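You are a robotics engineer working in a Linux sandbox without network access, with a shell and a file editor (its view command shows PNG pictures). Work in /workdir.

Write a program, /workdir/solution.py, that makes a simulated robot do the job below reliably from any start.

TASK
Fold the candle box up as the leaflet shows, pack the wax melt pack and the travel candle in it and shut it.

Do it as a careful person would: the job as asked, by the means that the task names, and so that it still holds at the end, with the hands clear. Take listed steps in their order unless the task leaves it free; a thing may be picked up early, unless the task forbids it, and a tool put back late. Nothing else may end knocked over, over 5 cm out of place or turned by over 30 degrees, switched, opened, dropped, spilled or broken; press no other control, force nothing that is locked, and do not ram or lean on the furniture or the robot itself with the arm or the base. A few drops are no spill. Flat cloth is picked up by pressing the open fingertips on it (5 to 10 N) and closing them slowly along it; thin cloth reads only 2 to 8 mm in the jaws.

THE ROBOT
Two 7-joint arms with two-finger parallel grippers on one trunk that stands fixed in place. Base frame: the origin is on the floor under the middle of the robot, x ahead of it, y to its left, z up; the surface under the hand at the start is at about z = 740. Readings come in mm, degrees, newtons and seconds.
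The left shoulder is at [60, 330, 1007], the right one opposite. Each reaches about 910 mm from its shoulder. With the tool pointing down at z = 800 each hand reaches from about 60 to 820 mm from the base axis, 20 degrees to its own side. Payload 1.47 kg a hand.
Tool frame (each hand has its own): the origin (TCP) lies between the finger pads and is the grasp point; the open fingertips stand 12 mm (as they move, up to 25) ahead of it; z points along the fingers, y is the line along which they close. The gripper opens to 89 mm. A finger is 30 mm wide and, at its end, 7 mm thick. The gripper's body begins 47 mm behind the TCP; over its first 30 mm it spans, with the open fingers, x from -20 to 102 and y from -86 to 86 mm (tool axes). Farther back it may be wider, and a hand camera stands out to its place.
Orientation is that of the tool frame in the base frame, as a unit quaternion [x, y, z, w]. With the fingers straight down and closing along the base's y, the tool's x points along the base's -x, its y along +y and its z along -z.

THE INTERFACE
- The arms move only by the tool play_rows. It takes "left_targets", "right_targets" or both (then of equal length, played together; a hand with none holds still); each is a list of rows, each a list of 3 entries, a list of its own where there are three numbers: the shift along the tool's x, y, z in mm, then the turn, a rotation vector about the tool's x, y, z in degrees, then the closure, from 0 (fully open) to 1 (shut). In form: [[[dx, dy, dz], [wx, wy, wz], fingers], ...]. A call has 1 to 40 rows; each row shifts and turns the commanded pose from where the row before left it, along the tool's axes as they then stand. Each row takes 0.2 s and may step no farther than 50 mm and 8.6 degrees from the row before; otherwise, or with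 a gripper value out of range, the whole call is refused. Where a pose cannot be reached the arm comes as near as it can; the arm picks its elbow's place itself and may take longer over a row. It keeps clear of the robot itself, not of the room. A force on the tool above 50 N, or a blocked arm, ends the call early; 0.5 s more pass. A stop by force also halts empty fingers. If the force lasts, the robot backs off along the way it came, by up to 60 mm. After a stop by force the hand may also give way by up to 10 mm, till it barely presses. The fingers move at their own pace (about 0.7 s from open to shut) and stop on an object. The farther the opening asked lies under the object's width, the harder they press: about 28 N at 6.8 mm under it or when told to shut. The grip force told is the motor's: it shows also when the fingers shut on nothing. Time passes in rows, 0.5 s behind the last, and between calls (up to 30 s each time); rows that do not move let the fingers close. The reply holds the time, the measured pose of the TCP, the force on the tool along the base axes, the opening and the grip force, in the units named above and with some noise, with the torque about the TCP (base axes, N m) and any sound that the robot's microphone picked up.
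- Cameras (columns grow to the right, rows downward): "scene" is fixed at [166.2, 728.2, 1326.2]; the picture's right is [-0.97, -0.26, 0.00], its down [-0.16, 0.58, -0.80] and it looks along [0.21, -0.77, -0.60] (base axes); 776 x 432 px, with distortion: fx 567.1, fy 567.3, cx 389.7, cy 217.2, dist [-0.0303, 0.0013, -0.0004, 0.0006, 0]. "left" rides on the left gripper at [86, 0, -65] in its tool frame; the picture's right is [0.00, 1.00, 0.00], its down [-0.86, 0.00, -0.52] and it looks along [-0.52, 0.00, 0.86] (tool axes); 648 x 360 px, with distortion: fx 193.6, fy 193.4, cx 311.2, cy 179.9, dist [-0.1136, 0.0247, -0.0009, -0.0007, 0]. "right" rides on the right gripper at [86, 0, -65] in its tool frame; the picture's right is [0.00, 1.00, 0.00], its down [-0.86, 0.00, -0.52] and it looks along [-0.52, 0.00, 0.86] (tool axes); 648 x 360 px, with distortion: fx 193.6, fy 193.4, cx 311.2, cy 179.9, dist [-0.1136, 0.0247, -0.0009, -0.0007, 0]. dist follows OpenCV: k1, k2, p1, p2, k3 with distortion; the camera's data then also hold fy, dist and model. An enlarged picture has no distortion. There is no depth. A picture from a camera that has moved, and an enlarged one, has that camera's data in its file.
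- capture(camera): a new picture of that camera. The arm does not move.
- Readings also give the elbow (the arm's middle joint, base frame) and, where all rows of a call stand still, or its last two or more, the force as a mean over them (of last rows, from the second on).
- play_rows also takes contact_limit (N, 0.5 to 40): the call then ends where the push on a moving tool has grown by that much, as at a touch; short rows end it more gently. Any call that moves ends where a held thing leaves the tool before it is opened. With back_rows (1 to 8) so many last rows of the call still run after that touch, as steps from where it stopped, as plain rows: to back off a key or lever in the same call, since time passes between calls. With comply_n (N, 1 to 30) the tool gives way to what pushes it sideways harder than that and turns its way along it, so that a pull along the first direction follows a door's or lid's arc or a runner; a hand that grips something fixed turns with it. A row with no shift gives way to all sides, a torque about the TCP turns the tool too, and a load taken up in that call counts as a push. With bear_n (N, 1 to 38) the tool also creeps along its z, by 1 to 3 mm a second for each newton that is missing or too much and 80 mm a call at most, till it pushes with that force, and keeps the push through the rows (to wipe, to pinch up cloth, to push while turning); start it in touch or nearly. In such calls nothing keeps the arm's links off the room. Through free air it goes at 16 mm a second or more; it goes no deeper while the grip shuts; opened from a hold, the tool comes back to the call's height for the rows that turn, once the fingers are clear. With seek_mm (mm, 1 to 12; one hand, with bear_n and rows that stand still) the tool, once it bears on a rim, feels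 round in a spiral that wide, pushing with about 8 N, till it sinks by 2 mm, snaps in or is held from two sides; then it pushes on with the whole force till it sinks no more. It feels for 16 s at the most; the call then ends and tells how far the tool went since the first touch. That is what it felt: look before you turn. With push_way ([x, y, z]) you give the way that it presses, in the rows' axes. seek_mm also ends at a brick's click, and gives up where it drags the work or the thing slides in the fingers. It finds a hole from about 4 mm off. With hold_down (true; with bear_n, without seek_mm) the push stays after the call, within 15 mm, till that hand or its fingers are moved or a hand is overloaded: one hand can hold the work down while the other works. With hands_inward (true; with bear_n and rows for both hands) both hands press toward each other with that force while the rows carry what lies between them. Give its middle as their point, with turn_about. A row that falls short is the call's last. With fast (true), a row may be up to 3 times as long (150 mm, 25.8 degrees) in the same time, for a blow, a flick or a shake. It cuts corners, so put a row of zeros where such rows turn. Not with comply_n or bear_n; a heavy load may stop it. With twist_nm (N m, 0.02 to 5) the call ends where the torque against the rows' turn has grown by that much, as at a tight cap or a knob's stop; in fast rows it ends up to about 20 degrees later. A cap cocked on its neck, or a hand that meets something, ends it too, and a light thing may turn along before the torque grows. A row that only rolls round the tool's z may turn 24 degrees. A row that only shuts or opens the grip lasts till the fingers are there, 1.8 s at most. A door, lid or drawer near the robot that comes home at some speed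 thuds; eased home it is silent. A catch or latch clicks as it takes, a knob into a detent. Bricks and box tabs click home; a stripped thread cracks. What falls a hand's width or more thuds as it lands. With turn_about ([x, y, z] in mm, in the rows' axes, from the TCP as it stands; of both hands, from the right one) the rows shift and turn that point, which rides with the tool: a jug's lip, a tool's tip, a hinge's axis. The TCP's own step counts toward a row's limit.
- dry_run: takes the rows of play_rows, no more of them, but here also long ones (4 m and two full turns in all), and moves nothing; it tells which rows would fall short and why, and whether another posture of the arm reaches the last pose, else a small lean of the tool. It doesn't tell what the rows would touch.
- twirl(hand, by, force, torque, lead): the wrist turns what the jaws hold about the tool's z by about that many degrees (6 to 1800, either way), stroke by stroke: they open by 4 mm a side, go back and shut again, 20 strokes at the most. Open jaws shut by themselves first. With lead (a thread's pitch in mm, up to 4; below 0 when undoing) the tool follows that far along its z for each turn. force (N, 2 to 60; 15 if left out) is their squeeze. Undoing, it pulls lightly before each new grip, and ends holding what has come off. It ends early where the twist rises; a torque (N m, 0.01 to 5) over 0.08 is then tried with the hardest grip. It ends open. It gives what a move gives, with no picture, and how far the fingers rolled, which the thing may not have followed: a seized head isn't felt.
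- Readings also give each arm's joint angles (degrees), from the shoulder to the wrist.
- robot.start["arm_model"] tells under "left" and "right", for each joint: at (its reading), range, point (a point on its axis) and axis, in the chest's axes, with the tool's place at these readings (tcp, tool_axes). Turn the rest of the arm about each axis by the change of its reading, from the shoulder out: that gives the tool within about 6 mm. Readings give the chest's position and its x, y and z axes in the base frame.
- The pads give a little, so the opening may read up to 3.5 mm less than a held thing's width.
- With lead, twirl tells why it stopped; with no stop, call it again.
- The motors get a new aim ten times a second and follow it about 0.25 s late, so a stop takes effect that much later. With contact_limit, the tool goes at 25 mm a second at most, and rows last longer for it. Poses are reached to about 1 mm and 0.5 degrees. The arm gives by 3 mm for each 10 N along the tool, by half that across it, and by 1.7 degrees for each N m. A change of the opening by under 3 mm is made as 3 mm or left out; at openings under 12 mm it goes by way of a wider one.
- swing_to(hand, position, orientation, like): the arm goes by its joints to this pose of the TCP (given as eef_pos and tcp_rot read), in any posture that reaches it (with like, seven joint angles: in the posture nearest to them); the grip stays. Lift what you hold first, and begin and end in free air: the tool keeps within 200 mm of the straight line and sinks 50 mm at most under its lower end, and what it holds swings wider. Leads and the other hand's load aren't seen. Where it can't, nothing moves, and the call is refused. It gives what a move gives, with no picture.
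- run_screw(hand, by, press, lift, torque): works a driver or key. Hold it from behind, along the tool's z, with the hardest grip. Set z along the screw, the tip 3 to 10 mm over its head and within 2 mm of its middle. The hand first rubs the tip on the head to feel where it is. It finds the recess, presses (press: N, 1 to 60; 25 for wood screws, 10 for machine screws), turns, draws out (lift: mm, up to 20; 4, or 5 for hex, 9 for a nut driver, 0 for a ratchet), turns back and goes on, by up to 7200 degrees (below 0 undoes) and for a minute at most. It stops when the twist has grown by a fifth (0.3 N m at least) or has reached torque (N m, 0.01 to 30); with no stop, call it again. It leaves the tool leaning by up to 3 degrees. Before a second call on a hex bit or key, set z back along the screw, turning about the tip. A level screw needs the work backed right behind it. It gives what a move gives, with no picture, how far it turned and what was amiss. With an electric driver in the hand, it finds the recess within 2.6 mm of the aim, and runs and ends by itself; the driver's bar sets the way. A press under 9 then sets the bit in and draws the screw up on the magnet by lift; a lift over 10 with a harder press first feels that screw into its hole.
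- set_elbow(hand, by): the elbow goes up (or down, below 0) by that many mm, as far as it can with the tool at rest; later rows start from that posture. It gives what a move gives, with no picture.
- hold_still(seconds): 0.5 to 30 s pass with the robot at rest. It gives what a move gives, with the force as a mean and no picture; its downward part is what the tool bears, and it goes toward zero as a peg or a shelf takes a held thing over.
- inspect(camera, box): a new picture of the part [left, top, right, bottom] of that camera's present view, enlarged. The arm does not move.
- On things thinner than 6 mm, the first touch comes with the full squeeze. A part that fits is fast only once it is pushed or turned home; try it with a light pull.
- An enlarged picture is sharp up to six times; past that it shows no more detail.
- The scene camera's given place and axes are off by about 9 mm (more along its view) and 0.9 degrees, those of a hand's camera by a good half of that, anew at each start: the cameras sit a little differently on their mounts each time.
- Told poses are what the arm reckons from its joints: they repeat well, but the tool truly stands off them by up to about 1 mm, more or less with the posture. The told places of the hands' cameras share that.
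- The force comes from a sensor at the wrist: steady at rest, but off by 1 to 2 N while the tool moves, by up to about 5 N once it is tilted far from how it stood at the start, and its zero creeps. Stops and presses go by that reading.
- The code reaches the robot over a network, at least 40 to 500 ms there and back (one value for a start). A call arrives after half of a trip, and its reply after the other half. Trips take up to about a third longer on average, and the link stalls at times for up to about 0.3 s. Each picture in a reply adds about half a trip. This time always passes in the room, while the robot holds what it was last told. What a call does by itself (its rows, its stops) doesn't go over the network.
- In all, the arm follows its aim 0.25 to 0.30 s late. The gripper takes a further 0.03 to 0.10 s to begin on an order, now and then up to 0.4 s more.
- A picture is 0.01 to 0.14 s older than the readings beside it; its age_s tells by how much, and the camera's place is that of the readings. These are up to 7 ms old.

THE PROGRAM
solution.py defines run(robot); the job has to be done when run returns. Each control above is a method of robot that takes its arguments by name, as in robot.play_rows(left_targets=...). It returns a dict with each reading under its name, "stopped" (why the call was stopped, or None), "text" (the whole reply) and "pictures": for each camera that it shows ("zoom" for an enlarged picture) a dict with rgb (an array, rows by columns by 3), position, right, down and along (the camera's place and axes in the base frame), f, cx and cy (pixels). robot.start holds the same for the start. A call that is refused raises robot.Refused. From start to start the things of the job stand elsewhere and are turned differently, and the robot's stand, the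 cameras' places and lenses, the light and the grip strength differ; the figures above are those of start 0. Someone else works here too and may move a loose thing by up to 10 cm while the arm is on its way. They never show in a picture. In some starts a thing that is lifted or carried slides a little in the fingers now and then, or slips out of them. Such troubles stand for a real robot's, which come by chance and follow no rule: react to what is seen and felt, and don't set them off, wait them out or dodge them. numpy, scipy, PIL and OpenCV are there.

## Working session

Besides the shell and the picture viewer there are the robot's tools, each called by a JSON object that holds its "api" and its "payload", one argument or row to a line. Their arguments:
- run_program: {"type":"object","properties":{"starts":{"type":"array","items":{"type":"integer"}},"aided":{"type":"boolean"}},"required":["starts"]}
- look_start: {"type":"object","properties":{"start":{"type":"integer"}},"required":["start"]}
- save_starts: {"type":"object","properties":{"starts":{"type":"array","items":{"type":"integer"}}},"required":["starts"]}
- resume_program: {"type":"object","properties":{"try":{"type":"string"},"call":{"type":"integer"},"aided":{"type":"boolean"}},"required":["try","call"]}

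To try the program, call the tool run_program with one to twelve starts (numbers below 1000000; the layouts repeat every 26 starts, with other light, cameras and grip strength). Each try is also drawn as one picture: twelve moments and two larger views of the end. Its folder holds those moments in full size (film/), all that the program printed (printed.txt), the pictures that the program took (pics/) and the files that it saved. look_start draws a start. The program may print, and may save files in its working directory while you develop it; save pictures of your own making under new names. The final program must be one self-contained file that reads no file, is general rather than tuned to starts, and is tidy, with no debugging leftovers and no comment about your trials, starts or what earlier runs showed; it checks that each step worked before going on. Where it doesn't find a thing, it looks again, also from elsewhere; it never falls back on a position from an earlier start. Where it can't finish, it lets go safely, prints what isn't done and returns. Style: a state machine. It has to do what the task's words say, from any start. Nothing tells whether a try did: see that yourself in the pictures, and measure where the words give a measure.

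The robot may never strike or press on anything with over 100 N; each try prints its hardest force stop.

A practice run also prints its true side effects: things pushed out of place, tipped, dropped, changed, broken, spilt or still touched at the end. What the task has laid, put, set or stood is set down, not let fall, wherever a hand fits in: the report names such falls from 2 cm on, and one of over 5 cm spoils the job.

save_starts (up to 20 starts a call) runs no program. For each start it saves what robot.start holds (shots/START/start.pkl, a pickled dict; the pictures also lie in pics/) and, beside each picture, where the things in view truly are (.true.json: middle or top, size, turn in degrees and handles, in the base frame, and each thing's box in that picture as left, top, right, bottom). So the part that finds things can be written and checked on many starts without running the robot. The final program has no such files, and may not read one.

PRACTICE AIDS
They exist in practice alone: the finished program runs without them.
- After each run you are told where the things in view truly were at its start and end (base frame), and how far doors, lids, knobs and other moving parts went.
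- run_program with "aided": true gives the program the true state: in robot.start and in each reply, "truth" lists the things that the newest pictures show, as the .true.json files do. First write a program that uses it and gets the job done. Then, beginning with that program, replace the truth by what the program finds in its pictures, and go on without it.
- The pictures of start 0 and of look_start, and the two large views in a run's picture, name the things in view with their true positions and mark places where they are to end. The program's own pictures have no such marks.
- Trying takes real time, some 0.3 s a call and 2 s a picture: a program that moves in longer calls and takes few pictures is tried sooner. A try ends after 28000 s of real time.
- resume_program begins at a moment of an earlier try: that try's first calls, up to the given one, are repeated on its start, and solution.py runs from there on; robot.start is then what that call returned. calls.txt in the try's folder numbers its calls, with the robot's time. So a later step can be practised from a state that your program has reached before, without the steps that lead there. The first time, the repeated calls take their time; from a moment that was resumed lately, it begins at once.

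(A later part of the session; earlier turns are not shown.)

```bash
cd /workdir && sed -n 1,480p src/p3_job.py
```

```text
# ---------------------------------------------------------------------------- the workbench

class Bench(Body):
    """The hands at the box: keeps track of it and turns box-frame places into waypoints."""

    def __init__(self, robot):
        super().__init__(robot)
        self.cameras = {}
        self.box = dict.fromkeys([*HINGES, "rise", "pitch"], 0.0)
        self.front, self.rear = self.hands
        self.places, self.packed = {}, []
        self.edge = self.cloths = self.region = self.snag = None

    def to_base(self, point):
        return vec(self.box["x"], self.box["y"], TABLE) + box_axes(self.box) @ point

    def to_box(self, point):
        return box_axes(self.box).T @ (point - self.to_base((0, 0, 0)))

    def along(self, *direction):
        return box_axes(self.box) @ direction

    def way(self, point, axes, width, offset=None):
        """The waypoint that has a point of the tool (else its tip's middle) at a point of the box."""
        offset = (0, 0, tip_depth(width)) if offset is None else offset
        return Way(self.to_base(point - axes @ offset),
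                   box_axes(self.box) @ axes * (1, self.box["mirror"], 1), closure(width))

    def pad_way(self, point, axes, width, side, x=0.0):
        """Likewise for the tip of the pad that lies toward one side."""
        return self.way(point, axes, width, (x, np.sign(axes[:, 1] @ side) * width / 2, tip_depth(width)))

    def pivoted(self, way, point, axis, angle):
        """A waypoint turned about a line of the box frame."""
        axes, centre = box_axes(self.box), self.to_base(point)
        spin = axes @ turn(axis, angle) @ axes.T
        return Way(centre + spin @ (way.position - centre), spin @ way.axes, way.closure)

    def tip(self, hand, x=0.0):
        return self.to_box(hand.position + hand.axes @ (x, 0, tip_depth(hand.width)))

    def push(self, hand):
        """The force that the hand exerts, in the box frame."""
        return -box_axes(self.box).T @ hand.force

    def view(self, hand, picture):
        if hand not in self.cameras:
            self.cameras[hand] = Camera(picture)
        return View(self.cameras[hand], picture, self.left.solids() + self.right.solids())

    def look(self, *hands):
        return [self.view(hand, self.call("capture", camera=hand.name)["pictures"][hand.name])
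                for hand in hands or self.hands]

    def step_back(self):
        """Lifts the hands that are in free air, for another view."""
        for hand in self.hands:
            if hand.position[2] > TABLE + 85:
                with suppress(Failed):
                    self.move(hand, hand.shifted(50 * UP))

    def locate(self, *forms, **loose):
        """Measures the box's place and the hinges named, which may be off by the degrees given.

        Of the forms given, it takes the one that matches best.
        """
        guesses = [{**self.box, **form} for form in forms] or [self.box]
        folded = [key for key in HINGES if any(guess[key] > 3 for guess in guesses)]
        spread = {"x": 12, "y": 12, "yaw": 6, "pitch": 0.3, "rise": 0.5, **dict.fromkeys(folded, 2.5), **loose}
        steps = {"x": 32, "y": 32, "yaw": 12, **{key: off for key, off in loose.items() if off > 5}}
        for _ in range(3):
            views = self.look()
            fit, guess = max(((fit_box(views, start, spread), guess) for guess in guesses
                              for start in (guess, match_box(views, guess, steps))),
                             key=lambda pair: np.divide(*pair[0].agreement.sum(axis=0) + (0, 30)))
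            self.last = fit
            matched, telling = fit.agreement.sum(axis=0)
            if matched > 0.6 * telling and max(fit.doubt[key] for key in ("x", "y", "yaw")) < 1:
                self.box = {**guess, **{key: fit.box[key] for key in ("x", "y", "yaw", *loose)}}
                return views
            self.step_back()
        raise Failed("the box was not to be made out")

    def end_of(self, hand):
        """The sign of Y on the side from which a hand comes."""
        return -1 if hand is self.front else 1

    def side_hands(self, place):
        """The hands for the near and the far side of a box at this place, so that the arms do not cross."""
        beyond = place["y"] - 200 * box_axes({**self.box, **place})[1, 0]
        return self.hands[::-1] if beyond > 0 else self.hands

    def unpacked(self):
        return [item for item in (WAX, CANDLE) if item.name not in self.packed]

    def item_corners(self):
        """The corners of the items that were seen on the table."""
        return [corner for item in self.unpacked() if item.name in self.places
                for corner in placed(item.shape, self.places[item.name])]

    def clear_stretch(self):
        """A y at which a finger has room beside the far edge."""
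        things = [self.to_box(corner)[:2] for corner in self.item_corners()]

        def room(y):
            return min([40] + [np.linalg.norm(thing - (-122, y)) for thing in things]) - abs(y - 5) / 20
        return max(range(-40, 46, 5), key=room)

    def work_place(self, best, nearest_edge, half_width):
        """Where to work on the box: between the cloths, at the best x that edge and items allow."""
        mirror = self.box["mirror"]
        nearest_item = min((x for x, _, _ in self.item_corners()), default=np.inf)
        least, most = np.add(self.cloths, (325, -225) if mirror > 0 else (222, -302))
        return {"x": max(self.edge + nearest_edge, min(best, nearest_item - half_width - 10)),
                "y": min(max(0, least), most), "yaw": 90.0 + 90 * mirror}

    def hold(self, hand, point, axes, force, height=2 * HALF):
        """Keeps a point pressed down with the shut fingers, and looks whether it is the right one."""
        self.move(hand, *(self.way((*point, height + z), axes, 0) for z in (55, 20, 9, 4)))
        self.bear(hand, force, -UP, stay=True)
        self.require(self.push(hand)[2] < -force / 2, "the holding hand found nothing to press on")
        self.locate()
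        self.require(np.linalg.norm(self.tip(hand)[:2] - point) < 12, "the box has moved")

    def stand_on(self, hand, force, sideways):
        """Keeps a hand pressed down, its arm eased till it pushes sideways only as much as given."""
        self.bear(hand, force, -UP, stay=True)
        for _ in range(4):
            excess = self.push(hand)[:2] - sideways
            if np.linalg.norm(excess) < 1.5:
                break
            self.bear(hand, force, -UP, 1.0, stay=True, shift=self.along(*-excess / 1.2, 0))

    def pinch(self, hand, way, thickness=2 * HALF):
        """Shuts the fingers and makes sure of what is between them."""
        self.move(hand, way._replace(closure=1.0))
        self.check_pinch(hand, thickness)

    def check_pinch(self, hand, thickness=2 * HALF):
        self.require(thickness - 1.5 < hand.width < thickness + 2,
                     f"the {hand.name} hand's fingers are {hand.width:.1f} mm apart, not {thickness:.1f}")

    def feel(self, hand, way_at, depth, direction, force, stiffness):
        """Goes deeper or back along a line till the hand pushes with about this force."""
        idle = self.push(hand) @ direction
        for _ in range(6):
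            self.move(hand, *[way_at(depth)] * 2, step=4)
            missing = force - (self.push(hand) @ direction - idle)
            if abs(missing) < 1.2:
                return depth
            depth += np.clip(missing / stiffness, -4, 4)
        raise Failed("the finger did not find its touch")

    def let_go(self):
        """Sets down what is held, opens the fingers and takes both hands away, upward."""
        for hand in self.hands:
            hand.aim_where_it_is()
            try:
                if hand.width > 40 and closure(hand.width) < hand.aim.closure - 0.02:
                    self.move(hand, hand.shifted(-70 * UP), contact_limit=3, step=4)
                if hand.position[2] < TABLE + 200:
                    width = min(hand.width + 12, OPEN) if hand.width > 1 else 0
                    self.move(hand, *[hand.shifted(width=width)] * 3)
                    self.move(hand, hand.shifted(-45 * hand.axes[:, 2]), step=12)
                self.rise(180, hand)
            except Failed as trouble:
                print(f"The {hand.name} hand could not draw back fully: {trouble}.")


def lid_frame(back, lid=0.0):
    """The lid's hinge, the direction along the lid and its inner face's normal."""
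    angle = back + lid
    return (vec(0, FLOOR_Y + WALL * cosd(back), HALF + WALL * sind(back)),
            vec(0, cosd(angle), sind(angle)), vec(0, -sind(angle), cosd(angle)))


def lid_point(back, lid, x, along, inward):
    hinge, direction, normal = lid_frame(back, lid)
    return hinge + x * X + along * direction + inward * normal


# ---------------------------------------------------------------------------- the job

class Job(Bench):
    """The states: each is a method that returns the name of the next one."""

    TRIES = 4
    AFTER_TROUBLE = {"fold_front_wall": "check_front_wall", "tuck_wings": "check_lid",
                     "raise_lid": "check_lid", "tuck_flap": "check_lid", "press_lid": "check_lid"}

    def run(self, state="survey"):
        tries = Counter()
        while state != "done":
            tries[state] += 1
            if tries[state] > self.TRIES * (3 if state.startswith(("check", "make")) else 1):
                print(f"Not done: {state.replace('_', ' ')} and the steps after it.")
                return
            try:
                if state != "survey":
                    Rehearsal(self).plan(state)
                state = getattr(self, state)()
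            except Failed as trouble:
                print(f"{state}: {trouble}.")
                self.let_go()
                state = self.AFTER_TROUBLE.get(state, state)
        print("The box is folded, packed and shut.")

    # -- finding things

    def survey(self):
        """Finds the blank and the items, and from the blank's views how the cameras sit."""
        pictures = self.readings.get("pictures") or {}
        at_start = all(hand.name in pictures for hand in self.hands)
        sights = [[self.view(hand, pictures[hand.name]) for hand in self.hands] if at_start else self.look()]
        for swivel in (175, 270, 175, 90, 175, 270):
            match, x, y, _ = find_blank(sights[-1])
            self.spread_hands(*((x, y) if match > 0.4 else (440, 60)), swivel)
            sights = sights[-2:] + [self.look()]
            if len(sights) == 3 and swivel == 270 and self.calibrate(sum(sights, [])):
                break
        else:
            raise Failed("the blank was not found")
        views = sum(sights, [])
        mirror = self.box["mirror"] = 1 if cosd(self.box["yaw"]) < 0 else -1
        self.front, self.rear = self.hands[::mirror]
        self.edge, right, left = work_area(views, self.box)
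        self.cloths, self.snag = (right, left), find_snag(views, self.box)
        self.right.chain.side_room = 506 - (left + right) / 2
        x, y = PLAN[..., 0], PLAN[..., 1]
        self.region = (x > self.edge) & (x < self.edge + 400) & (y > right - 80) & (y < left + 100)
        for item in (WAX, CANDLE):
            place = find_item(item, views, self.region)
            if place:
                self.places[item.name] = place
        return "crease_near_side"

    def spread_hands(self, x, y, swivel):
        """Poses both hands over a spot, their cameras turned so far from the robot by way of inboard."""
        ahead, apart, height = {90: (0, 190, 260), 175: (45, 165, 220), 270: (0, 120, 160)}[swivel]
        self.approach({hand: Way(vec(max(x, 420) + ahead, min(y, 90) + side * apart, TABLE + height),
                                 tool(180 + side * swivel), 0.0)
                       for hand, side in zip(self.hands, (1, -1))})

    def calibrate(self, views):
        """Fits the blank and both cameras' mounts to views of it; tells whether they all agree."""
        cameras = list(self.cameras.values())
        for camera in cameras:
            camera.error[:] = 0
        match, x, y, yaw = find_blank(views)
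        guess = {**self.box, "x": x, "y": y, "yaw": yaw, "mirror": 1}
        fit = fit_box(views, guess, {"x": 20, "y": 20, "yaw": 6}, cameras, (14, 12, 9, 6, 4, 3, 3))
        self.box = fit.box
        return match > 0.3 and len(fit.agreement) > 4 and all(a > 0.6 * b for a, b in fit.agreement)

    # -- leaflet, step 2: the sides

    def crease_near_side(self):
        """Holds the near side flat and lifts the rest, so that the side then stands off the table."""
        holder, hand = self.side_hands(self.box)
        y, camera = self.clear_stretch(), 90 * self.end_of(hand)
        holding, axes = tool(camera, 12, -camera / 2), tool(camera, 4, 180)
        self.approach({holder: self.way((88, y, 110), holding, 0), hand: self.way((-85, y, 110), axes, 70)})
        self.locate(near=8)
        self.hold(holder, (88, y), holding, 25)
        self.box.update(rise=max(self.box["near"], 0), near=0.0)
        for _ in range(3):
            self.lift_far_edge(hand, axes, y)
            self.box["rise"] = 12.0
            self.locate(rise=8)
            if self.box["rise"] > 7:
                self.rise(100, holder)
                self.box.update(near=self.box["rise"], rise=0.0)
                return "fold_near_side"
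        self.box.update(near=self.box["rise"], rise=0.0)
        raise Failed("the blank's far edge slid off the finger")

    def lift_far_edge(self, hand, axes, y):
        """Presses a pad against the far edge and takes it along, upward, by friction."""
        length = 2 * FLOOR_X + SIDE

        def at(radius, height, angle=0.0):
            point = (FLOOR_X - radius * cosd(angle), y, height + radius * sind(angle))
            return self.pad_way(point, axes, 70, -X)
        low = max(self.box["rise"] - 1.0, 0) if self.box["rise"] > 2 else 0
        self.move(hand, *(at(length + 8, z, low) for z in (45, 15, 6, 6)))
        height = 0 if low else -self.feel(hand, lambda depth: at(length + 8, -depth), -1, -UP, 2.5, 3.3)
        radius = length - self.feel(hand, lambda depth: at(length - depth, height, low), 4, X, 7.5, 1.3)
        self.move(hand, *(at(radius, height, angle) for angle in np.linspace(low, 36, 12)))
        self.wait(1.5)
        self.move(hand, *(at(radius, height, angle) for angle in (32, 28, 24, 20)),
                  at(length + 18, height, 20), self.way((-90, y, 135), axes, 70))

    def fold_near_side(self):
        hand, holder = self.side_hands(self.box)
        self.fold_side("near", 1, hand, holder, 30 * self.end_of(hand))
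        return "crease_far_side" if self.snag is None else "free_blank"

    def near_wall(self, end, height, width):
        """A hand astride the near wall, its camera toward one end."""
        lean = 90 - self.box["near"] - 2
        point = vec(FLOOR_X, -10 * end, HALF) + height * vec(sind(lean), 0, cosd(lean))
        return self.way(point, tool(90 * end, lean, 0), width)

    def free_blank(self):
        """Pinches the cloth in which the blank's end lies, and draws the blank out by its near wall."""
        left, right = self.hands
        end = self.end_of(left)
        x, y, _ = self.to_box(self.snag)
        wall = partial(self.near_wall, -end)

        def over_cloth(height, width):
            return self.way((x, y, height), tool(90 * end, 12, 90 * end), width)
        self.approach({left: over_cloth(120, 60), right: wall(100, 30)})
        self.locate()
        self.move(right, *(wall(height, 30) for height in (70, 45, 30, 14)))
        self.pinch(right, right.aim)
        self.move(left, over_cloth(45, 60))
        self.move(left, over_cloth(5, 60), contact_limit=6, step=4)
        height = self.tip(left)[2]
        self.move(left, *(over_cloth(height, width) for width in (50, 40, 30, 20, 10, 0, 0)))
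        self.require(left.width > 1, "the cloth is not in the fingers")
        line = (left.aim.position - right.aim.position) * (1, 1, 0)
        line /= np.linalg.norm(line)
        self.move(left, left.shifted(12 * line + 10 * UP), step=4)
        drawn = 0
        while drawn < 125 and -left.force @ line < 36:
            step = 12 if -left.force @ line < 4 else 5
            drawn += step
            self.move(right, right.shifted(-step * line), step=3)
        tension = -left.force @ line
        if tension > 3:
            self.move(right, right.shifted(40 * line), step=6)
            drawn -= 40
        self.box["x"], self.box["y"] = (self.to_base((0, 0, 0)) - drawn * line)[:2]
        self.move(left, left.shifted(15 * line + 20 * UP), step=6)
        self.play({left: [left.shifted(width=50)] * 4, right: [right.shifted(width=30)] * 4})
        self.rise(130, left, right)
        self.require(tension < 3, "the cloth did not come off the blank")
        return "crease_far_side"

    def crease_far_side(self):
        """Slides the blank by its near wall into free room, then lifts it off the held far side."""
        goal = self.work_place(400, 90, 112)
        hand, holder = self.side_hands(goal)
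        end = self.end_of(holder)
        holding, spot, wall = tool(90 * end, 30, 180), (-86, 25 * end), partial(self.near_wall, end)
        self.approach({hand: wall(100, 30), holder: self.way((-70, 110 * end, 130), tool(90 * end, 10, 180), 0)})
        self.locate()
        self.move(hand, *(wall(height, 30) for height in (70, 45, 30, 17)))
        self.pinch(hand, hand.aim)
        self.box.update(goal)
        self.play({hand: divide(hand.aim, wall(17, 0), 16),
                   holder: divide(holder.aim, self.way((-85, 60 * end, 110), tool(90 * end, 25, 180), 0), 16)})
        self.check_pinch(hand)
        self.locate()
        self.hold(holder, spot, holding, 22)
        grip = hand.aim

        def lifted(*angles):
            return [self.pivoted(grip, (-FLOOR_X, 0, HALF), -Y, angle) for angle in angles]
        self.move(hand, *lifted(*range(4, 39, 2)))
        self.wait(2)
        self.check_pinch(hand)
        self.move(hand, *lifted(*range(34, 13, -4)))
        self.move(holder, self.way((-85, 40 * end, 100), holding, 0))
        self.rise(100, holder)
        self.move(hand, *lifted(10, 6, 3, 0), *[grip._replace(closure=closure(30))] * 2, wall(100, 30))
        self.box["far"] = 15.0
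        return "fold_far_side"

    def fold_far_side(self):
        holder, hand = self.side_hands(self.work_place(400, 90, 112))
        self.fold_side("far", -1, hand, holder, self.clear_stretch())
        return "fold_front_ears"

    def fold_side(self, name, side, hand, holder, y):
        """Runs a slanted pad under the side's edge and folds it well past upright, as it springs back."""
        outward, slant, width, bite = side * X, 30, 22, 11
        end = self.end_of(hand)
        camera = -90 * side * end
        axes, holding = tool(camera, slant, 90 - 90 * side), tool(camera, 15, 90 + 90 * side)
        ramp = -axes[:, 2]
        lowest = 1 + PAD_THICKNESS * sind(slant)

        def beside(height):
            return self.pad_way((side * (FLOOR_X + SIDE + 7), y, height), axes, width, outward)

        def under(angle):
            across = cosd(angle) * outward + sind(angle) * UP
            edge = (vec(side * FLOOR_X, y, HALF) + SIDE * across
                    + HALF * (sind(angle) * outward - cosd(angle) * UP))
            if angle < 90 - slant:
                return self.pad_way(edge - ramp * min(bite, (edge[2] - lowest) / cosd(slant)), axes, width, outward)
            return self.pad_way(edge - bite * across, axes, width, outward)
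        spot = (-side * 32, y - end * 10)
        self.approach({hand: beside(100), holder: self.way((*spot, 100), holding, 0)})
        self.locate(**{name: 8})
        self.hold(holder, spot, holding, 30)
        self.move(hand, beside(55), beside(20), beside(10), beside(lowest))
        self.move(hand, *map(under, np.linspace(12, 133, 28)), step=5)
        self.wait(9)
        self.move(hand, *map(under, np.linspace(133, 62, 10)))
        self.move(hand, hand.shifted(self.along(*25 * ramp)))
        self.rise(110, hand, holder)
        self.box[name] = 77.0
        self.locate(**{name: 12})
        self.require(self.box[name] > 65, f"the {name} side stands at only {self.box[name]:.0f} degrees")

    # -- leaflet, step 3: the ears

    def fold_front_ears(self):
        self.fold_ears("front", -1, self.front, self.rear)
        return "fold_back_ears"

    def fold_back_ears(self):
        self.fold_ears("back", 1, self.rear, self.front)
        return "fold_front_wall"

    def fold_ears(self, name, end, hand, holder):
        """Pinches each ear from above and turns it about its hinge."""
        holding, spot = tool(-90 * end, 10, -90 * end), (0, -end * 128)

        def ear(side, angle, width, height=20, out=0):
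            across = cosd(angle) * end * Y - sind(angle) * side * X
            point = vec(side * (FLOOR_X + out), end * EAR_Y, height) + 32 * across
            return self.way(point, frame(-UP, side * across), width)
        self.approach({holder: self.way((*spot, 110), holding, 0), hand: ear(1, 0, 30, 110)})
        self.locate()
        self.hold(holder, spot, holding, 18)
        for wall, side in (("near", 1), ("far", -1)):
            if self.box[f"{wall} {name} ear"] > 45:
                continue
            self.move(hand, *(ear(side, 0, 30, height, 6) for height in (90, 55, 40, 28, 20)))
            self.pinch(hand, ear(side, 0, 0))
            self.move(hand, *(ear(side, angle, 0) for angle in np.linspace(0, 142, 20)[1:]))
            self.wait(5)
            self.check_pinch(hand)
            self.box[f"{wall} {name} ear"] = 83.0
            self.move(hand, *(ear(side, angle, 0) for angle in np.linspace(142, 80, 9)[1:]),
                      *[ear(side, 80, 24)] * 3, ear(side, 80, 24, 90))
        self.rise(110, holder)

    # -- leaflet, steps 4 and 5: the front wall, rolled in over the ears

    def fold_front_wall(self):
        """Raises the front flap with a finger, rolls it over the ears and presses its tabs home."""
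        front, rear = self.front, self.rear
        gripping, x = tool(90, 18, 90), -33

        def wall(lift, width, out=0):
            return self.way((FLOOR_X + out, 12, 9.6 + lift), gripping, width)

        def finger(x, y, z, lean, side, back=0.0):
            return self.way((x, y, z), tool(180, lean, -90), 0, (0, side, tip_depth(0) - back))

        def heading(angle):
            return vec(-cosd(angle), sind(angle))

        def raising(angle, shift):
            point = (vec(shift - FLOOR_Y, HALF) + 87.3 * heading(angle) + HALF * heading(angle - 90)
                     - 15 * heading(max(angle, 60)))
            return finger(np.interp(angle, (45, 85), (20, x)), *point, np.interp(angle, (60, 90), (30, 15)), 13, 8.5)

        def rolling(angle, radius, *tool_point):
            point = (vec(-63, 40.3) + WALL_TOP * heading(min(angle, 140)) + radius * heading(angle)
                     + HALF * heading(angle - 90))
            return finger(x, *point, *tool_point)
        self.approach({front: finger(20, -170, 90, 30, 6.5), rear: wall(100, 30, 5)})
        self.locate()
        self.move(rear, wall(100, 30, 5), wall(45, 30, 5), wall(28, 30, 5), wall(14, 30, 4), wall(0, 30, 4))
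        self.pinch(rear, wall(0, 0))
        self.box["near"] = 88.0
        self.locate()
        grip = rear.aim

        def lifted(height):
            return grip._replace(position=grip.position + height * UP)
        if self.box["front"] < 30:
```

```bash
cd /workdir && sed -n 480,900p src/p3_job.py
```

```text
        if self.box["front"] < 30:
            self.move(rear, lifted(58), step=15)
            self.check_pinch(rear)
            self.move(front, finger(20, -170, 30, 30, 6.5))
            self.move(front, raising(22, -28), raising(22, -7), step=8)
            self.play({rear: [lifted(height) for height in (40, 20, 0)],
                       front: [raising(22, shift) for shift in (-6, -3, 1)]}, step=8)
        self.move(rear, lifted(-7))
        if self.box["inner"] < 40:
            self.move(front, *(raising(angle, 1) for angle in np.linspace(22, 90, 18)))
            self.move(front, *(rolling(angle, 27, np.interp(angle, (110, 170), (15, 0)), 6.5)
                               for angle in range(110, 181, 10)), step=3)
        else:
            self.move(front, finger(x, -66, 90, 0, -6.5), finger(x, -66, 60, 0, -6.5))
            self.move(front, finger(x, -66, 38, 0, -6.5), finger(x, -38, 38, 0, -6.5), step=2.5)
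        self.move(front, rolling(184, 22, 0, -6.5),
                  *(rolling(angle, radius, 0, -6.5) for angle, radius in ((195, 24), (210, 27), (225, 31), (233, 35))),
                  step=2.5)
        self.move(front, *(rolling(angle, radius, 0, -13, 8.5)
                           for angle, radius in ((245, 25), (258, 25), (270, 25), (282, 26))), step=2)
        self.move(front, *[finger(x, -50, 4.5, 0, 0)] * 3, step=3)
        self.bear(front, 13, self.along(0, -1, 0))
        self.stand_on(front, 32, (0, -4))
        self.move(rear, *[rear.shifted(width=26)] * 3, rear.shifted(75 * UP, 26))
        self.box.update(WALL_LOCKED, top=60, inner=118)
        self.box["x"], self.box["y"] = self.to_base((0, self.tip(front)[1] + 44, 0))[:2]
        pressing = tool(130, 30, 40)
        self.approach({rear: self.way((65, -30, 110), pressing, 0)})
        self.locate()
        self.move(rear, *(self.way((50, FRONT_MIDDLE - 3, z), pressing, 0) for z in (85, 65, 52)))
        for force in (20, 32, 38):
            heard = self.bear(rear, force, -UP)["text"]
            if "click" in heard or self.tip(rear)[2] < 38:
                break
        self.move(rear, rear.shifted(50 * UP), step=12)
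        self.move(front, front.shifted(self.along(0, 12, 18)), step=4)
        self.rise(130, front, rear)
        return "check_front_wall"

    def check_front_wall(self):
        """Looks whether the front wall stays up by itself."""
        self.approach({self.rear: self.way((0, 130, 170), tool(90), OPEN),
                       self.front: self.way((20, -100, 130), tool(180), OPEN)})
        self.locate(WALL_LOCKED, WALL_CURLED, WALL_RAISED, WALL_FLAT, front=5)
        return "crease_lid" if self.box["front"] > 80 else "fold_front_wall"

    # -- leaflet, steps 6 and 7: the back wall, the wings and the flap

    def crease_lid(self):
        """Tips the box forward by its front wall, so that the other hand can pinch the lid's parts."""
        front, rear = self.front, self.rear
        foot, rest = (0, -65, 0), 50

        def tipped(way, tilt):
            return self.pivoted(way, foot, X, tilt)

        def wall(width, tilt=0, lift=0):
            return tipped(self.way((20, FRONT_MIDDLE, 16 + lift), tool(180), width), tilt)

        def wing(side, width, tilt, back, fold=0, away=0, lead=0):
            hinge, along, normal = lid_frame(back)
            across = cosd(fold) * side * X + sind(fold) * normal
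            slant = 10 if side < 0 else 2
            shaft = cosd(slant) * along + sind(slant) * across
            point = hinge + side * LID_X * X + 80 * along + 22 * across + away * shaft + lead * (normal + along / 3)
            return tipped(self.way(point, frame(-shaft, -side * across), width), tilt)

        def flap(width, tilt, back, fold=0, away=0):
            hinge, along, normal = lid_frame(back)
            shaft = cosd(fold) * along + sind(fold) * normal
            return tipped(self.way(hinge + LID * along + (8 + away) * shaft, frame(-shaft, -X), width), tilt)

        def together(*stations):
            moments = np.vstack([np.linspace(a, b, 7)[1:] for a, b in zip(stations, stations[1:])])
            self.play({front: [wall(0, tilt) for tilt in moments[:, 0]],
                       rear: [wing(-1, 0, tilt, back, fold, 0, lead) for tilt, back, fold, lead in moments]})

        def take(way_at):
            """Pinches a panel, coming from beyond its edge; way_at takes the opening and the distance."""
            self.move(rear, way_at(60, 10), step=20)
            self.move(rear, *[way_at(0, 0)] * 3)
            self.check_pinch(rear)
        self.approach({rear: self.way((0, 260, 240), tool(90), 60)})
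        self.approach({front: wall(34, 0, 110)})
        self.locate(**{key: 12 for key in ("back", "near wing", "far wing", "flap") if self.box[key] > 3})
        self.move(front, *(wall(34, 0, lift) for lift in (60, 36, 24, 12, 0)))
        self.pinch(front, front.aim, 9.4)
        self.box.update(self.work_place(440, 130, 95))
        back, fold = self.box["back"], self.box["far wing"]
        tilt = 45 - back / 2
        self.move(front, *divide(front.aim, wall(0), 6), *(wall(0, angle) for angle in np.linspace(0, tilt, 10)))
        self.check_pinch(front, 9.4)
        self.approach({rear: wing(-1, 60, tilt, back, fold, 90)})
        take(lambda width, away: wing(-1, width, tilt, back, fold, away))
        self.box["back"] = 46.0
        together((tilt, back, fold, 0), (25, max(back, 20), fold, 5), (5, 55, fold, 7), (5, 92, fold, 7))
        self.wait(5)
        together((5, 92, fold, 7), (20, rest, fold, 0))
        for side, name in ((-1, "far wing"), (1, "near wing")):
            fold = self.box[name]
            if side > 0:
                self.approach({rear: wing(side, 60, 20, rest, fold, 90)})
                take(lambda width, away: wing(1, width, 20, rest, fold, away))
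            self.box[name] = 51.0
            self.move(rear, *(wing(side, 0, 20, rest, angle) for angle in np.linspace(fold, 96, 15)[1:]))
            self.check_pinch(rear)
            self.move(rear, *(wing(side, 0, 20, rest, angle) for angle in np.linspace(96, 51, 8)[1:]),
                      *[wing(side, 30, 20, rest, 51)] * 3, wing(side, 30, 20, rest, 51, 90))
        fold = self.box["flap"]
        self.move(rear, flap(60, 20, rest, fold, 55))
        take(lambda width, away: flap(width, 20, rest, fold, away))
        tilts = np.linspace(20, 0, 6)[1:]
        self.play({front: [wall(0, tilt) for tilt in tilts],
                   rear: [flap(0, tilt, rest, max(fold, 20 - tilt)) for tilt in tilts]})
        self.move(front, *[wall(34)] * 3, wall(34, 0, 60), self.way((20, -220, 150), tool(180), 34))
        self.box["flap"] = 54.0
        self.move(rear, *(flap(0, 0, *pair) for pair in np.linspace((rest, max(fold, 20)), (22, 100), 14)))
        self.wait(2)
        self.check_pinch(rear)
        self.move(rear, *(flap(0, 0, *pair) for pair in np.linspace((22, 100), (rest, 54), 9)),
                  *[flap(40, 0, rest, 54)] * 3, flap(40, 0, rest, 54, 70))
        self.rise(260, rear)
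        self.locate(back=10, lid=8)
        self.require(self.box["back"] > 30, "the back wall's fold did not take")
        return "make_room" if self.in_the_way() else self.packing_step()

    # -- packing

    def packing_step(self):
        return ("pack_wax", "pack_candle", "tuck_wings")[len(self.packed)]

    def grasp_of(self, item):
        """Where in the box frame an item was last seen, and where the camera of the hand that takes it points."""
        place = self.places[item.name]
        across = self.box["mirror"] * (place["yaw"] - self.box["yaw"]) + 90
        camera = item.camera + (across - item.camera + 90) % 180 - 90 if item is WAX else item.camera
        return self.to_box(vec(place["x"], place["y"], TABLE))[:2], camera

    def free_place(self):
        """The nearest place at which the box leaves room to take the next item, or else to shut it."""
        if not self.unpacked():
            return self.work_place(450, 130, 0)
        item, (right, left) = self.unpacked()[0], self.cloths
        if item.name not in self.places or np.abs(self.grasp_of(item)[0]).max() < FLOOR_X + 20:
            return self.box
        spot, camera = self.grasp_of(item)
        gripper = np.array([gripper_balls(*self.way((*spot, z), tool(camera), 80)[:2]) for z in (8, 35, 60)])
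        card = np.vstack([point for solid in box_solids(self.box) for point in np.linspace(solid[1:], solid[:-1], 4)])
        shifts = [vec(x, y, 0) for x, y in product((0, -20, -40), range(-80, 81, 20)) if x == y == 0 or (
            self.box["x"] + x > self.edge + 90 and right + 180 < self.box["y"] + y < left - 150)]
        x, y, _ = min(shifts, key=lambda shift: np.linalg.norm(shift) / 100 + crowding(
            gripper, np.c_[card + shift, np.full(len(card), 5)]))
        return {"x": self.box["x"] + x, "y": self.box["y"] + y}

    def in_the_way(self):
        place = self.free_place()
        return np.hypot(place["x"] - self.box["x"], place["y"] - self.box["y"]) > 19

    def aside(self, hand):
        """Where a hand waits, out of the other's way and with the box in view."""
        return self.way((0, -220, 180) if hand is self.front else (0, 260, 220), tool(180), OPEN)

    def make_room(self):
        """Slides the box by its front wall."""
        front = self.front

        def wall(width, height):
            return self.way((34, FRONT_MIDDLE, height), tool(180), width)
        self.approach({self.rear: self.aside(self.rear)})
        self.approach({front: wall(28, 125)})
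        self.locate()
        self.move(front, *(wall(28, height) for height in (76, 52, 40, 28, 20)))
        self.pinch(front, front.aim, 9.4)
        self.box.update(self.free_place())
        self.move(front, wall(0, 20), step=10)
        self.move(front, *[wall(28, 20)] * 3, wall(28, 110))
        return self.packing_step()

    def pack_wax(self):
        return self.pack(WAX)

    def pack_candle(self):
        return self.pack(CANDLE)

    def seek(self, item, *hands):
        """Looks for an item near where it was; if need be all over, from higher up and with both cameras."""
        last = self.places.get(item.name)
        near = last is None or np.hypot(PLAN[..., 0] - last["x"], PLAN[..., 1] - last["y"]) < 140
        for region in (self.region & near, self.region, self.region):
            place = find_item(item, self.look(*hands), region)
            if place:
                self.places[item.name] = place
                return
            self.step_back()
            hands = self.hands
        raise Failed(f"the {item.name} was not found")

    def pack(self, item):
        """Carries an item, low over the table and round the raised lid, to its slot."""
        firm, slack, low, carry = item.width - 4, item.width + 6, 8, 56

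        def at(spot, height, camera, width):
            return self.way((*spot, height), tool(camera), width, (0, 0, tip_depth(item.width)))

        def check_hold(trouble):
            self.require(abs(hand.width - item.width) < 2.5, f"the {item.name} {trouble}")
        if item.name not in self.places:
            self.seek(item)
        spot, camera = self.grasp_of(item)
        hand = self.rear if spot[1] > 0 else self.front
        self.approach({self.other(hand): self.aside(self.other(hand))})
        self.approach({hand: at(spot, 185, camera, 80)})
        self.locate()
        for height in (90, 45, 42):
            self.seek(item, hand)
            if self.in_the_way():
                self.rise(185, hand)
                return "make_room"
            before, (spot, camera) = spot, self.grasp_of(item)
            self.require(height == 90 or np.linalg.norm(spot - before) < 15, f"the {item.name} has moved")
            outside = np.abs(spot).max() > FLOOR_X
            wide = 80 if outside else item.width + 12
            self.move(hand, at(spot, height, camera, wide))
        self.move(hand, at(spot, low, camera, wide), contact_limit=8, step=5)
        self.require(self.tip(hand)[2] < 20, f"a finger landed on the {item.name}")
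        self.move(hand, *[at(spot, low, camera, firm)] * 4)
        self.move(hand, at(spot, carry, camera, firm), step=13)
        check_hold("is not in the fingers")
        start = hand.aim
        self.locate()
        route = [at(item.slot, carry, item.camera, firm)]
        if spot[1] > 50:
            route[:0] = [at((min(spot[0], -165), spot[1]), carry, camera, firm),
                         *(at(point, carry, item.camera, firm) for point in ((-155, 50), (-110, item.slot[1])))]
        self.move(hand, *route)
        check_hold("slipped out")
        self.move(hand, at(item.slot, low - 2, item.camera, firm), contact_limit=3, step=4)
        if self.tip(hand)[2] > 22:
            self.move(hand, *route[::-1], start)
            self.require(False, f"the {item.name} did not reach the box's floor")
        self.move(hand, *[hand.shifted(width=slack)] * 3)
        self.move(hand, at(item.slot, 70, item.camera, slack), step=20)
        self.move(hand, at(item.slot, 120, item.camera, OPEN))
        self.check_packed(item, hand)
        self.rise(200, hand)
        self.packed.append(item.name)
        return "make_room" if self.in_the_way() else self.packing_step()

    def check_packed(self, item, hand):
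        place = find_item(item, self.look(hand), self.region, TABLE + 2 * HALF)
        self.require(place, f"the {item.name} is not to be seen in the box")
        self.places[item.name] = place
        reach = np.abs([self.to_box(corner) for corner in placed(item.shape, place)]).max(axis=0)
        self.require(reach[0] < FLOOR_X + 4 and reach[1] < FLOOR_Y + 4, f"the {item.name} is not in the box")

    # -- leaflet, step 8: shutting

    def on_lid(self, back, lid, squeeze, lean, gap=-1.0):
        """The rear hand with one finger on the lid's back and the other beside the far wing."""
        point = lid_point(back, lid, 15 + squeeze, 86, -HALF - gap)
        return self.pad_way(point, turn(X, -lean) @ tool(90, 15, 180), 80, X, -PAD_HALF_WIDTH)

    def tuck_wings(self):
        """Swings the lid over and holds both wings in while they enter between the sides."""
        front, rear = self.front, self.rear
        holding = turn(X, 35) @ tool(180)

        def at_wing(opening, x, inward=18, along=76):
            return self.way(lid_point(90, 90 - opening, x, along, inward), turn(X, 15) @ tool(180, 25, 0), 0,
                            (PAD_HALF_WIDTH, 0, tip_depth(0)))

        def behind(y, z):
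            way = self.on_lid(self.box["back"], self.box["lid"], -19, 50, 25)
            return way._replace(position=way.position + self.along(0, y, z))
        self.approach({rear: self.way((0, 270, 230), tool(90), 80)})
        self.approach({front: self.way((45, -58, 130), holding, 0), rear: behind(70, 90)})
        self.locate(back=8, lid=8)
        self.hold(front, (45, -57), holding, 10, 46)
        back, lid = self.box["back"], self.box["lid"]
        self.move(rear, behind(70, 20), behind(0, 0))
        self.move(rear, self.on_lid(back, lid, -19, 50, 0), step=8)
        self.move(rear, *(self.on_lid(angle, lid, -19, lean, 0) for angle, lean in np.linspace((back, 50), (92, 44), 14)),
                  *(self.on_lid(92, angle, -19, 44, 0) for angle in np.linspace(lid, 38, 7)), self.on_lid(92, 38, -19, 44))
        self.move(front, self.way((60, -80, 65), holding, 0), self.way((125, -80, 80), holding, 0))
        self.rise(90, front)
        self.move(front, at_wing(52, 105), at_wing(52, 94), at_wing(52, 83))
        self.play({rear: [self.on_lid(92, 38, squeeze, 44) for squeeze in (-12, -6, 0, 0)],
                   front: [at_wing(52, 62.5 - squeeze) for squeeze in (-12, -6, 0, 0)]}, step=3)
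        openings = np.linspace(46, 26, 9)
        self.play({rear: [self.on_lid(91, 89 - opening, 0, min(44, opening + 2)) for opening in openings],
                   front: [at_wing(opening, 62.5) for opening in openings]}, step=4)
        self.play({rear: [self.on_lid(91, 63, -15, 28)], front: [at_wing(26, 80)]}, step=4)
        self.move(front, at_wing(26, 110), at_wing(26, 110, -70, 130))
        self.move(rear, self.on_lid(91, 63, -18, 28), *[self.on_lid(91, 69, -18, 22)] * 3, step=4)
        self.wait(6)
        self.move(rear, rear.shifted(self.along(-6, 4, 12)), step=3)
        self.move(rear, rear.shifted(self.along(-10, 30, 50)))
        return "check_lid"

    def check_lid(self):
        """Looks along the front wall and from behind how far the box is shut, and names the step that is due."""
        self.approach({self.front: self.way((35, -58, 130), tool(180), OPEN),
                       self.rear: self.way((-70, 130, 190), tool(135), OPEN)})
        self.locate(SPRUNG_OPEN, WINGS_IN, FLAP_OUTSIDE, FLAP_IN, back=8, lid=8, flap=5)
        back, lid, flap = (self.box[key] for key in ("back", "lid", "flap"))
        overhang = -FLOOR_Y - lid_point(back, lid, 0, LID + FLAP * cosd(flap), FLAP * sind(flap))[1]
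        if self.box["near wing"] < 80:
            return "tuck_wings"
        if back + lid < 163:
            return "tuck_flap"
        if overhang > 4.5:
            return "raise_lid"
        return "press_lid" if back + lid < 176 else "done"

    def at_back(self, y, z=36):
        """The rear hand with a fingertip's edge behind the box."""
        return self.way((0, y, z), tool(90, 30, 90), 0, FINGER_EDGE)

    def raise_lid(self):
        """Lifts the lid by its flap, so that the flap can swing over the front wall."""
        front, rear = self.front, self.rear

        def under_flap(y, z):
            return self.way((0, y, z), tool(180, 40, -90), 0, (0, PAD_THICKNESS, tip_depth(0)))
        self.approach({front: under_flap(-110, 120), rear: self.at_back(120, 130)})
        self.locate()
        self.play({rear: [self.at_back(110, 110), self.at_back(85)],
                   front: [under_flap(-105, 90), under_flap(-95, 24)]})
        self.play({rear: [self.at_back(65)], front: [under_flap(-68, 24)]}, step=5)
        self.move(front, under_flap(-68, 49), step=3)
        self.play({rear: [self.at_back(85)], front: [under_flap(-95, 49)]}, step=8)
        self.rise(130, front, rear)
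        return "check_lid"

    def tuck_flap(self):
        """Folds the flap in with a fingertip on its face, which then takes it down behind the front wall."""
        front, rear = self.front, self.rear
        _, ahead, level = lid_point(self.box["back"], self.box["lid"], 0, LID, 0)

        def at_flap(y, z):
            return self.way((0, y, z), tool(-90, 5, 90), 0, FINGER_EDGE)
        self.approach({front: at_flap(-100, 150), rear: self.at_back(120, 130)})
        self.locate()
        self.play({rear: [self.at_back(110, 110), self.at_back(85)],
                   front: [at_flap(-100, 130), at_flap(-88, level - 9)]})
        self.move(rear, self.at_back(61), step=4)
        self.move(front, at_flap(ahead - 22, level - 9), step=5)
        self.play({front: [at_flap(ahead + y, level - z) for y, z in ((-14, 12), (-8, 14), (-2, 15), (-2, 15))],
                   rear: [self.at_back(y) for y in (59, 55, 50, 50)]}, step=2)
        self.bear(rear, 11, self.along(0, -1, 0), 1.6, stay=True)
        self.move(front, at_flap(ahead - 2, 60), step=1.5)
        self.require(self.push(front)[2] > -12, "the flap has landed on the front wall")
        self.move(front, *[at_flap(ahead - 2, 42)] * 2, step=1.5)
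        flap, back = (self.tip(hand, FINGER_EDGE[0])[1] for hand in (front, rear))
        self.play({front: [at_flap(flap - 4, 44), at_flap(flap - 14, 48)],
                   rear: [self.at_back(back + 12), self.at_back(back + 25)]}, step=4)
        self.rise(130, front, rear)
        self.box["x"], self.box["y"] = self.to_base((0, back - 65, 0))[:2]
        return "check_lid"

    def press_lid(self):
        """Presses the lid down till it lies level with the walls."""
        def at(height):
            return self.way((0, -33, height), tool(-90), 0)
        self.approach({self.front: at(100)})
        self.move(self.front, at(65))
        self.move(self.front, at(39.5), step=3)
        self.wait(8)
        self.move(self.front, at(50), step=3)
        self.rise(140, self.front)
        return "check_lid"


class Rehearsal(Job):
    """Goes through a state without the robot, to learn the waypoints that follow each approach."""

    def __init__(self, job):
        vars(self).update(copy.deepcopy(vars(job), {id(job.robot): None, id(job.cameras): None}))
        self.job = job

    def plan(self, state):
        self.script = self.job.script = []
        getattr(self, state)()

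    def play(self, paths, approaching=(), **options):
        for ways in zip(*paths.values()):
            for hand, way in zip(paths, ways):
                hand.aim = way
                self.readings[hand.name + "_eef_pos"] = way.position
                self.readings[hand.name + "_tcp_rot"] = Rotation.from_matrix(way.axes).as_quat()
            self.script.append(Moment({hand.name: hand.aim for hand in self.hands}, approaching))
        return {"text": ""}

    def approach(self, hovers):
        self.play({hand: [hover] for hand, hover in hovers.items()}, [hand.name for hand in hovers])

    def feel(self, hand, way_at, depth, *_):
        return depth

    def seek(self, item, *hands):
        self.places.setdefault(item.name, {"x": self.edge + 320, "y": self.box["y"], "z": TABLE, "yaw": 0.0})

    def tip(self, hand, x=0.0):
        return self.to_box(hand.aim.position + hand.aim.axes @ (x, 0, tip_depth(0)))

    def skip(self, *_, **__):
        return []

    wait = require = look = locate = check_packed = skip


def run(robot):
    Job(robot).run()
```

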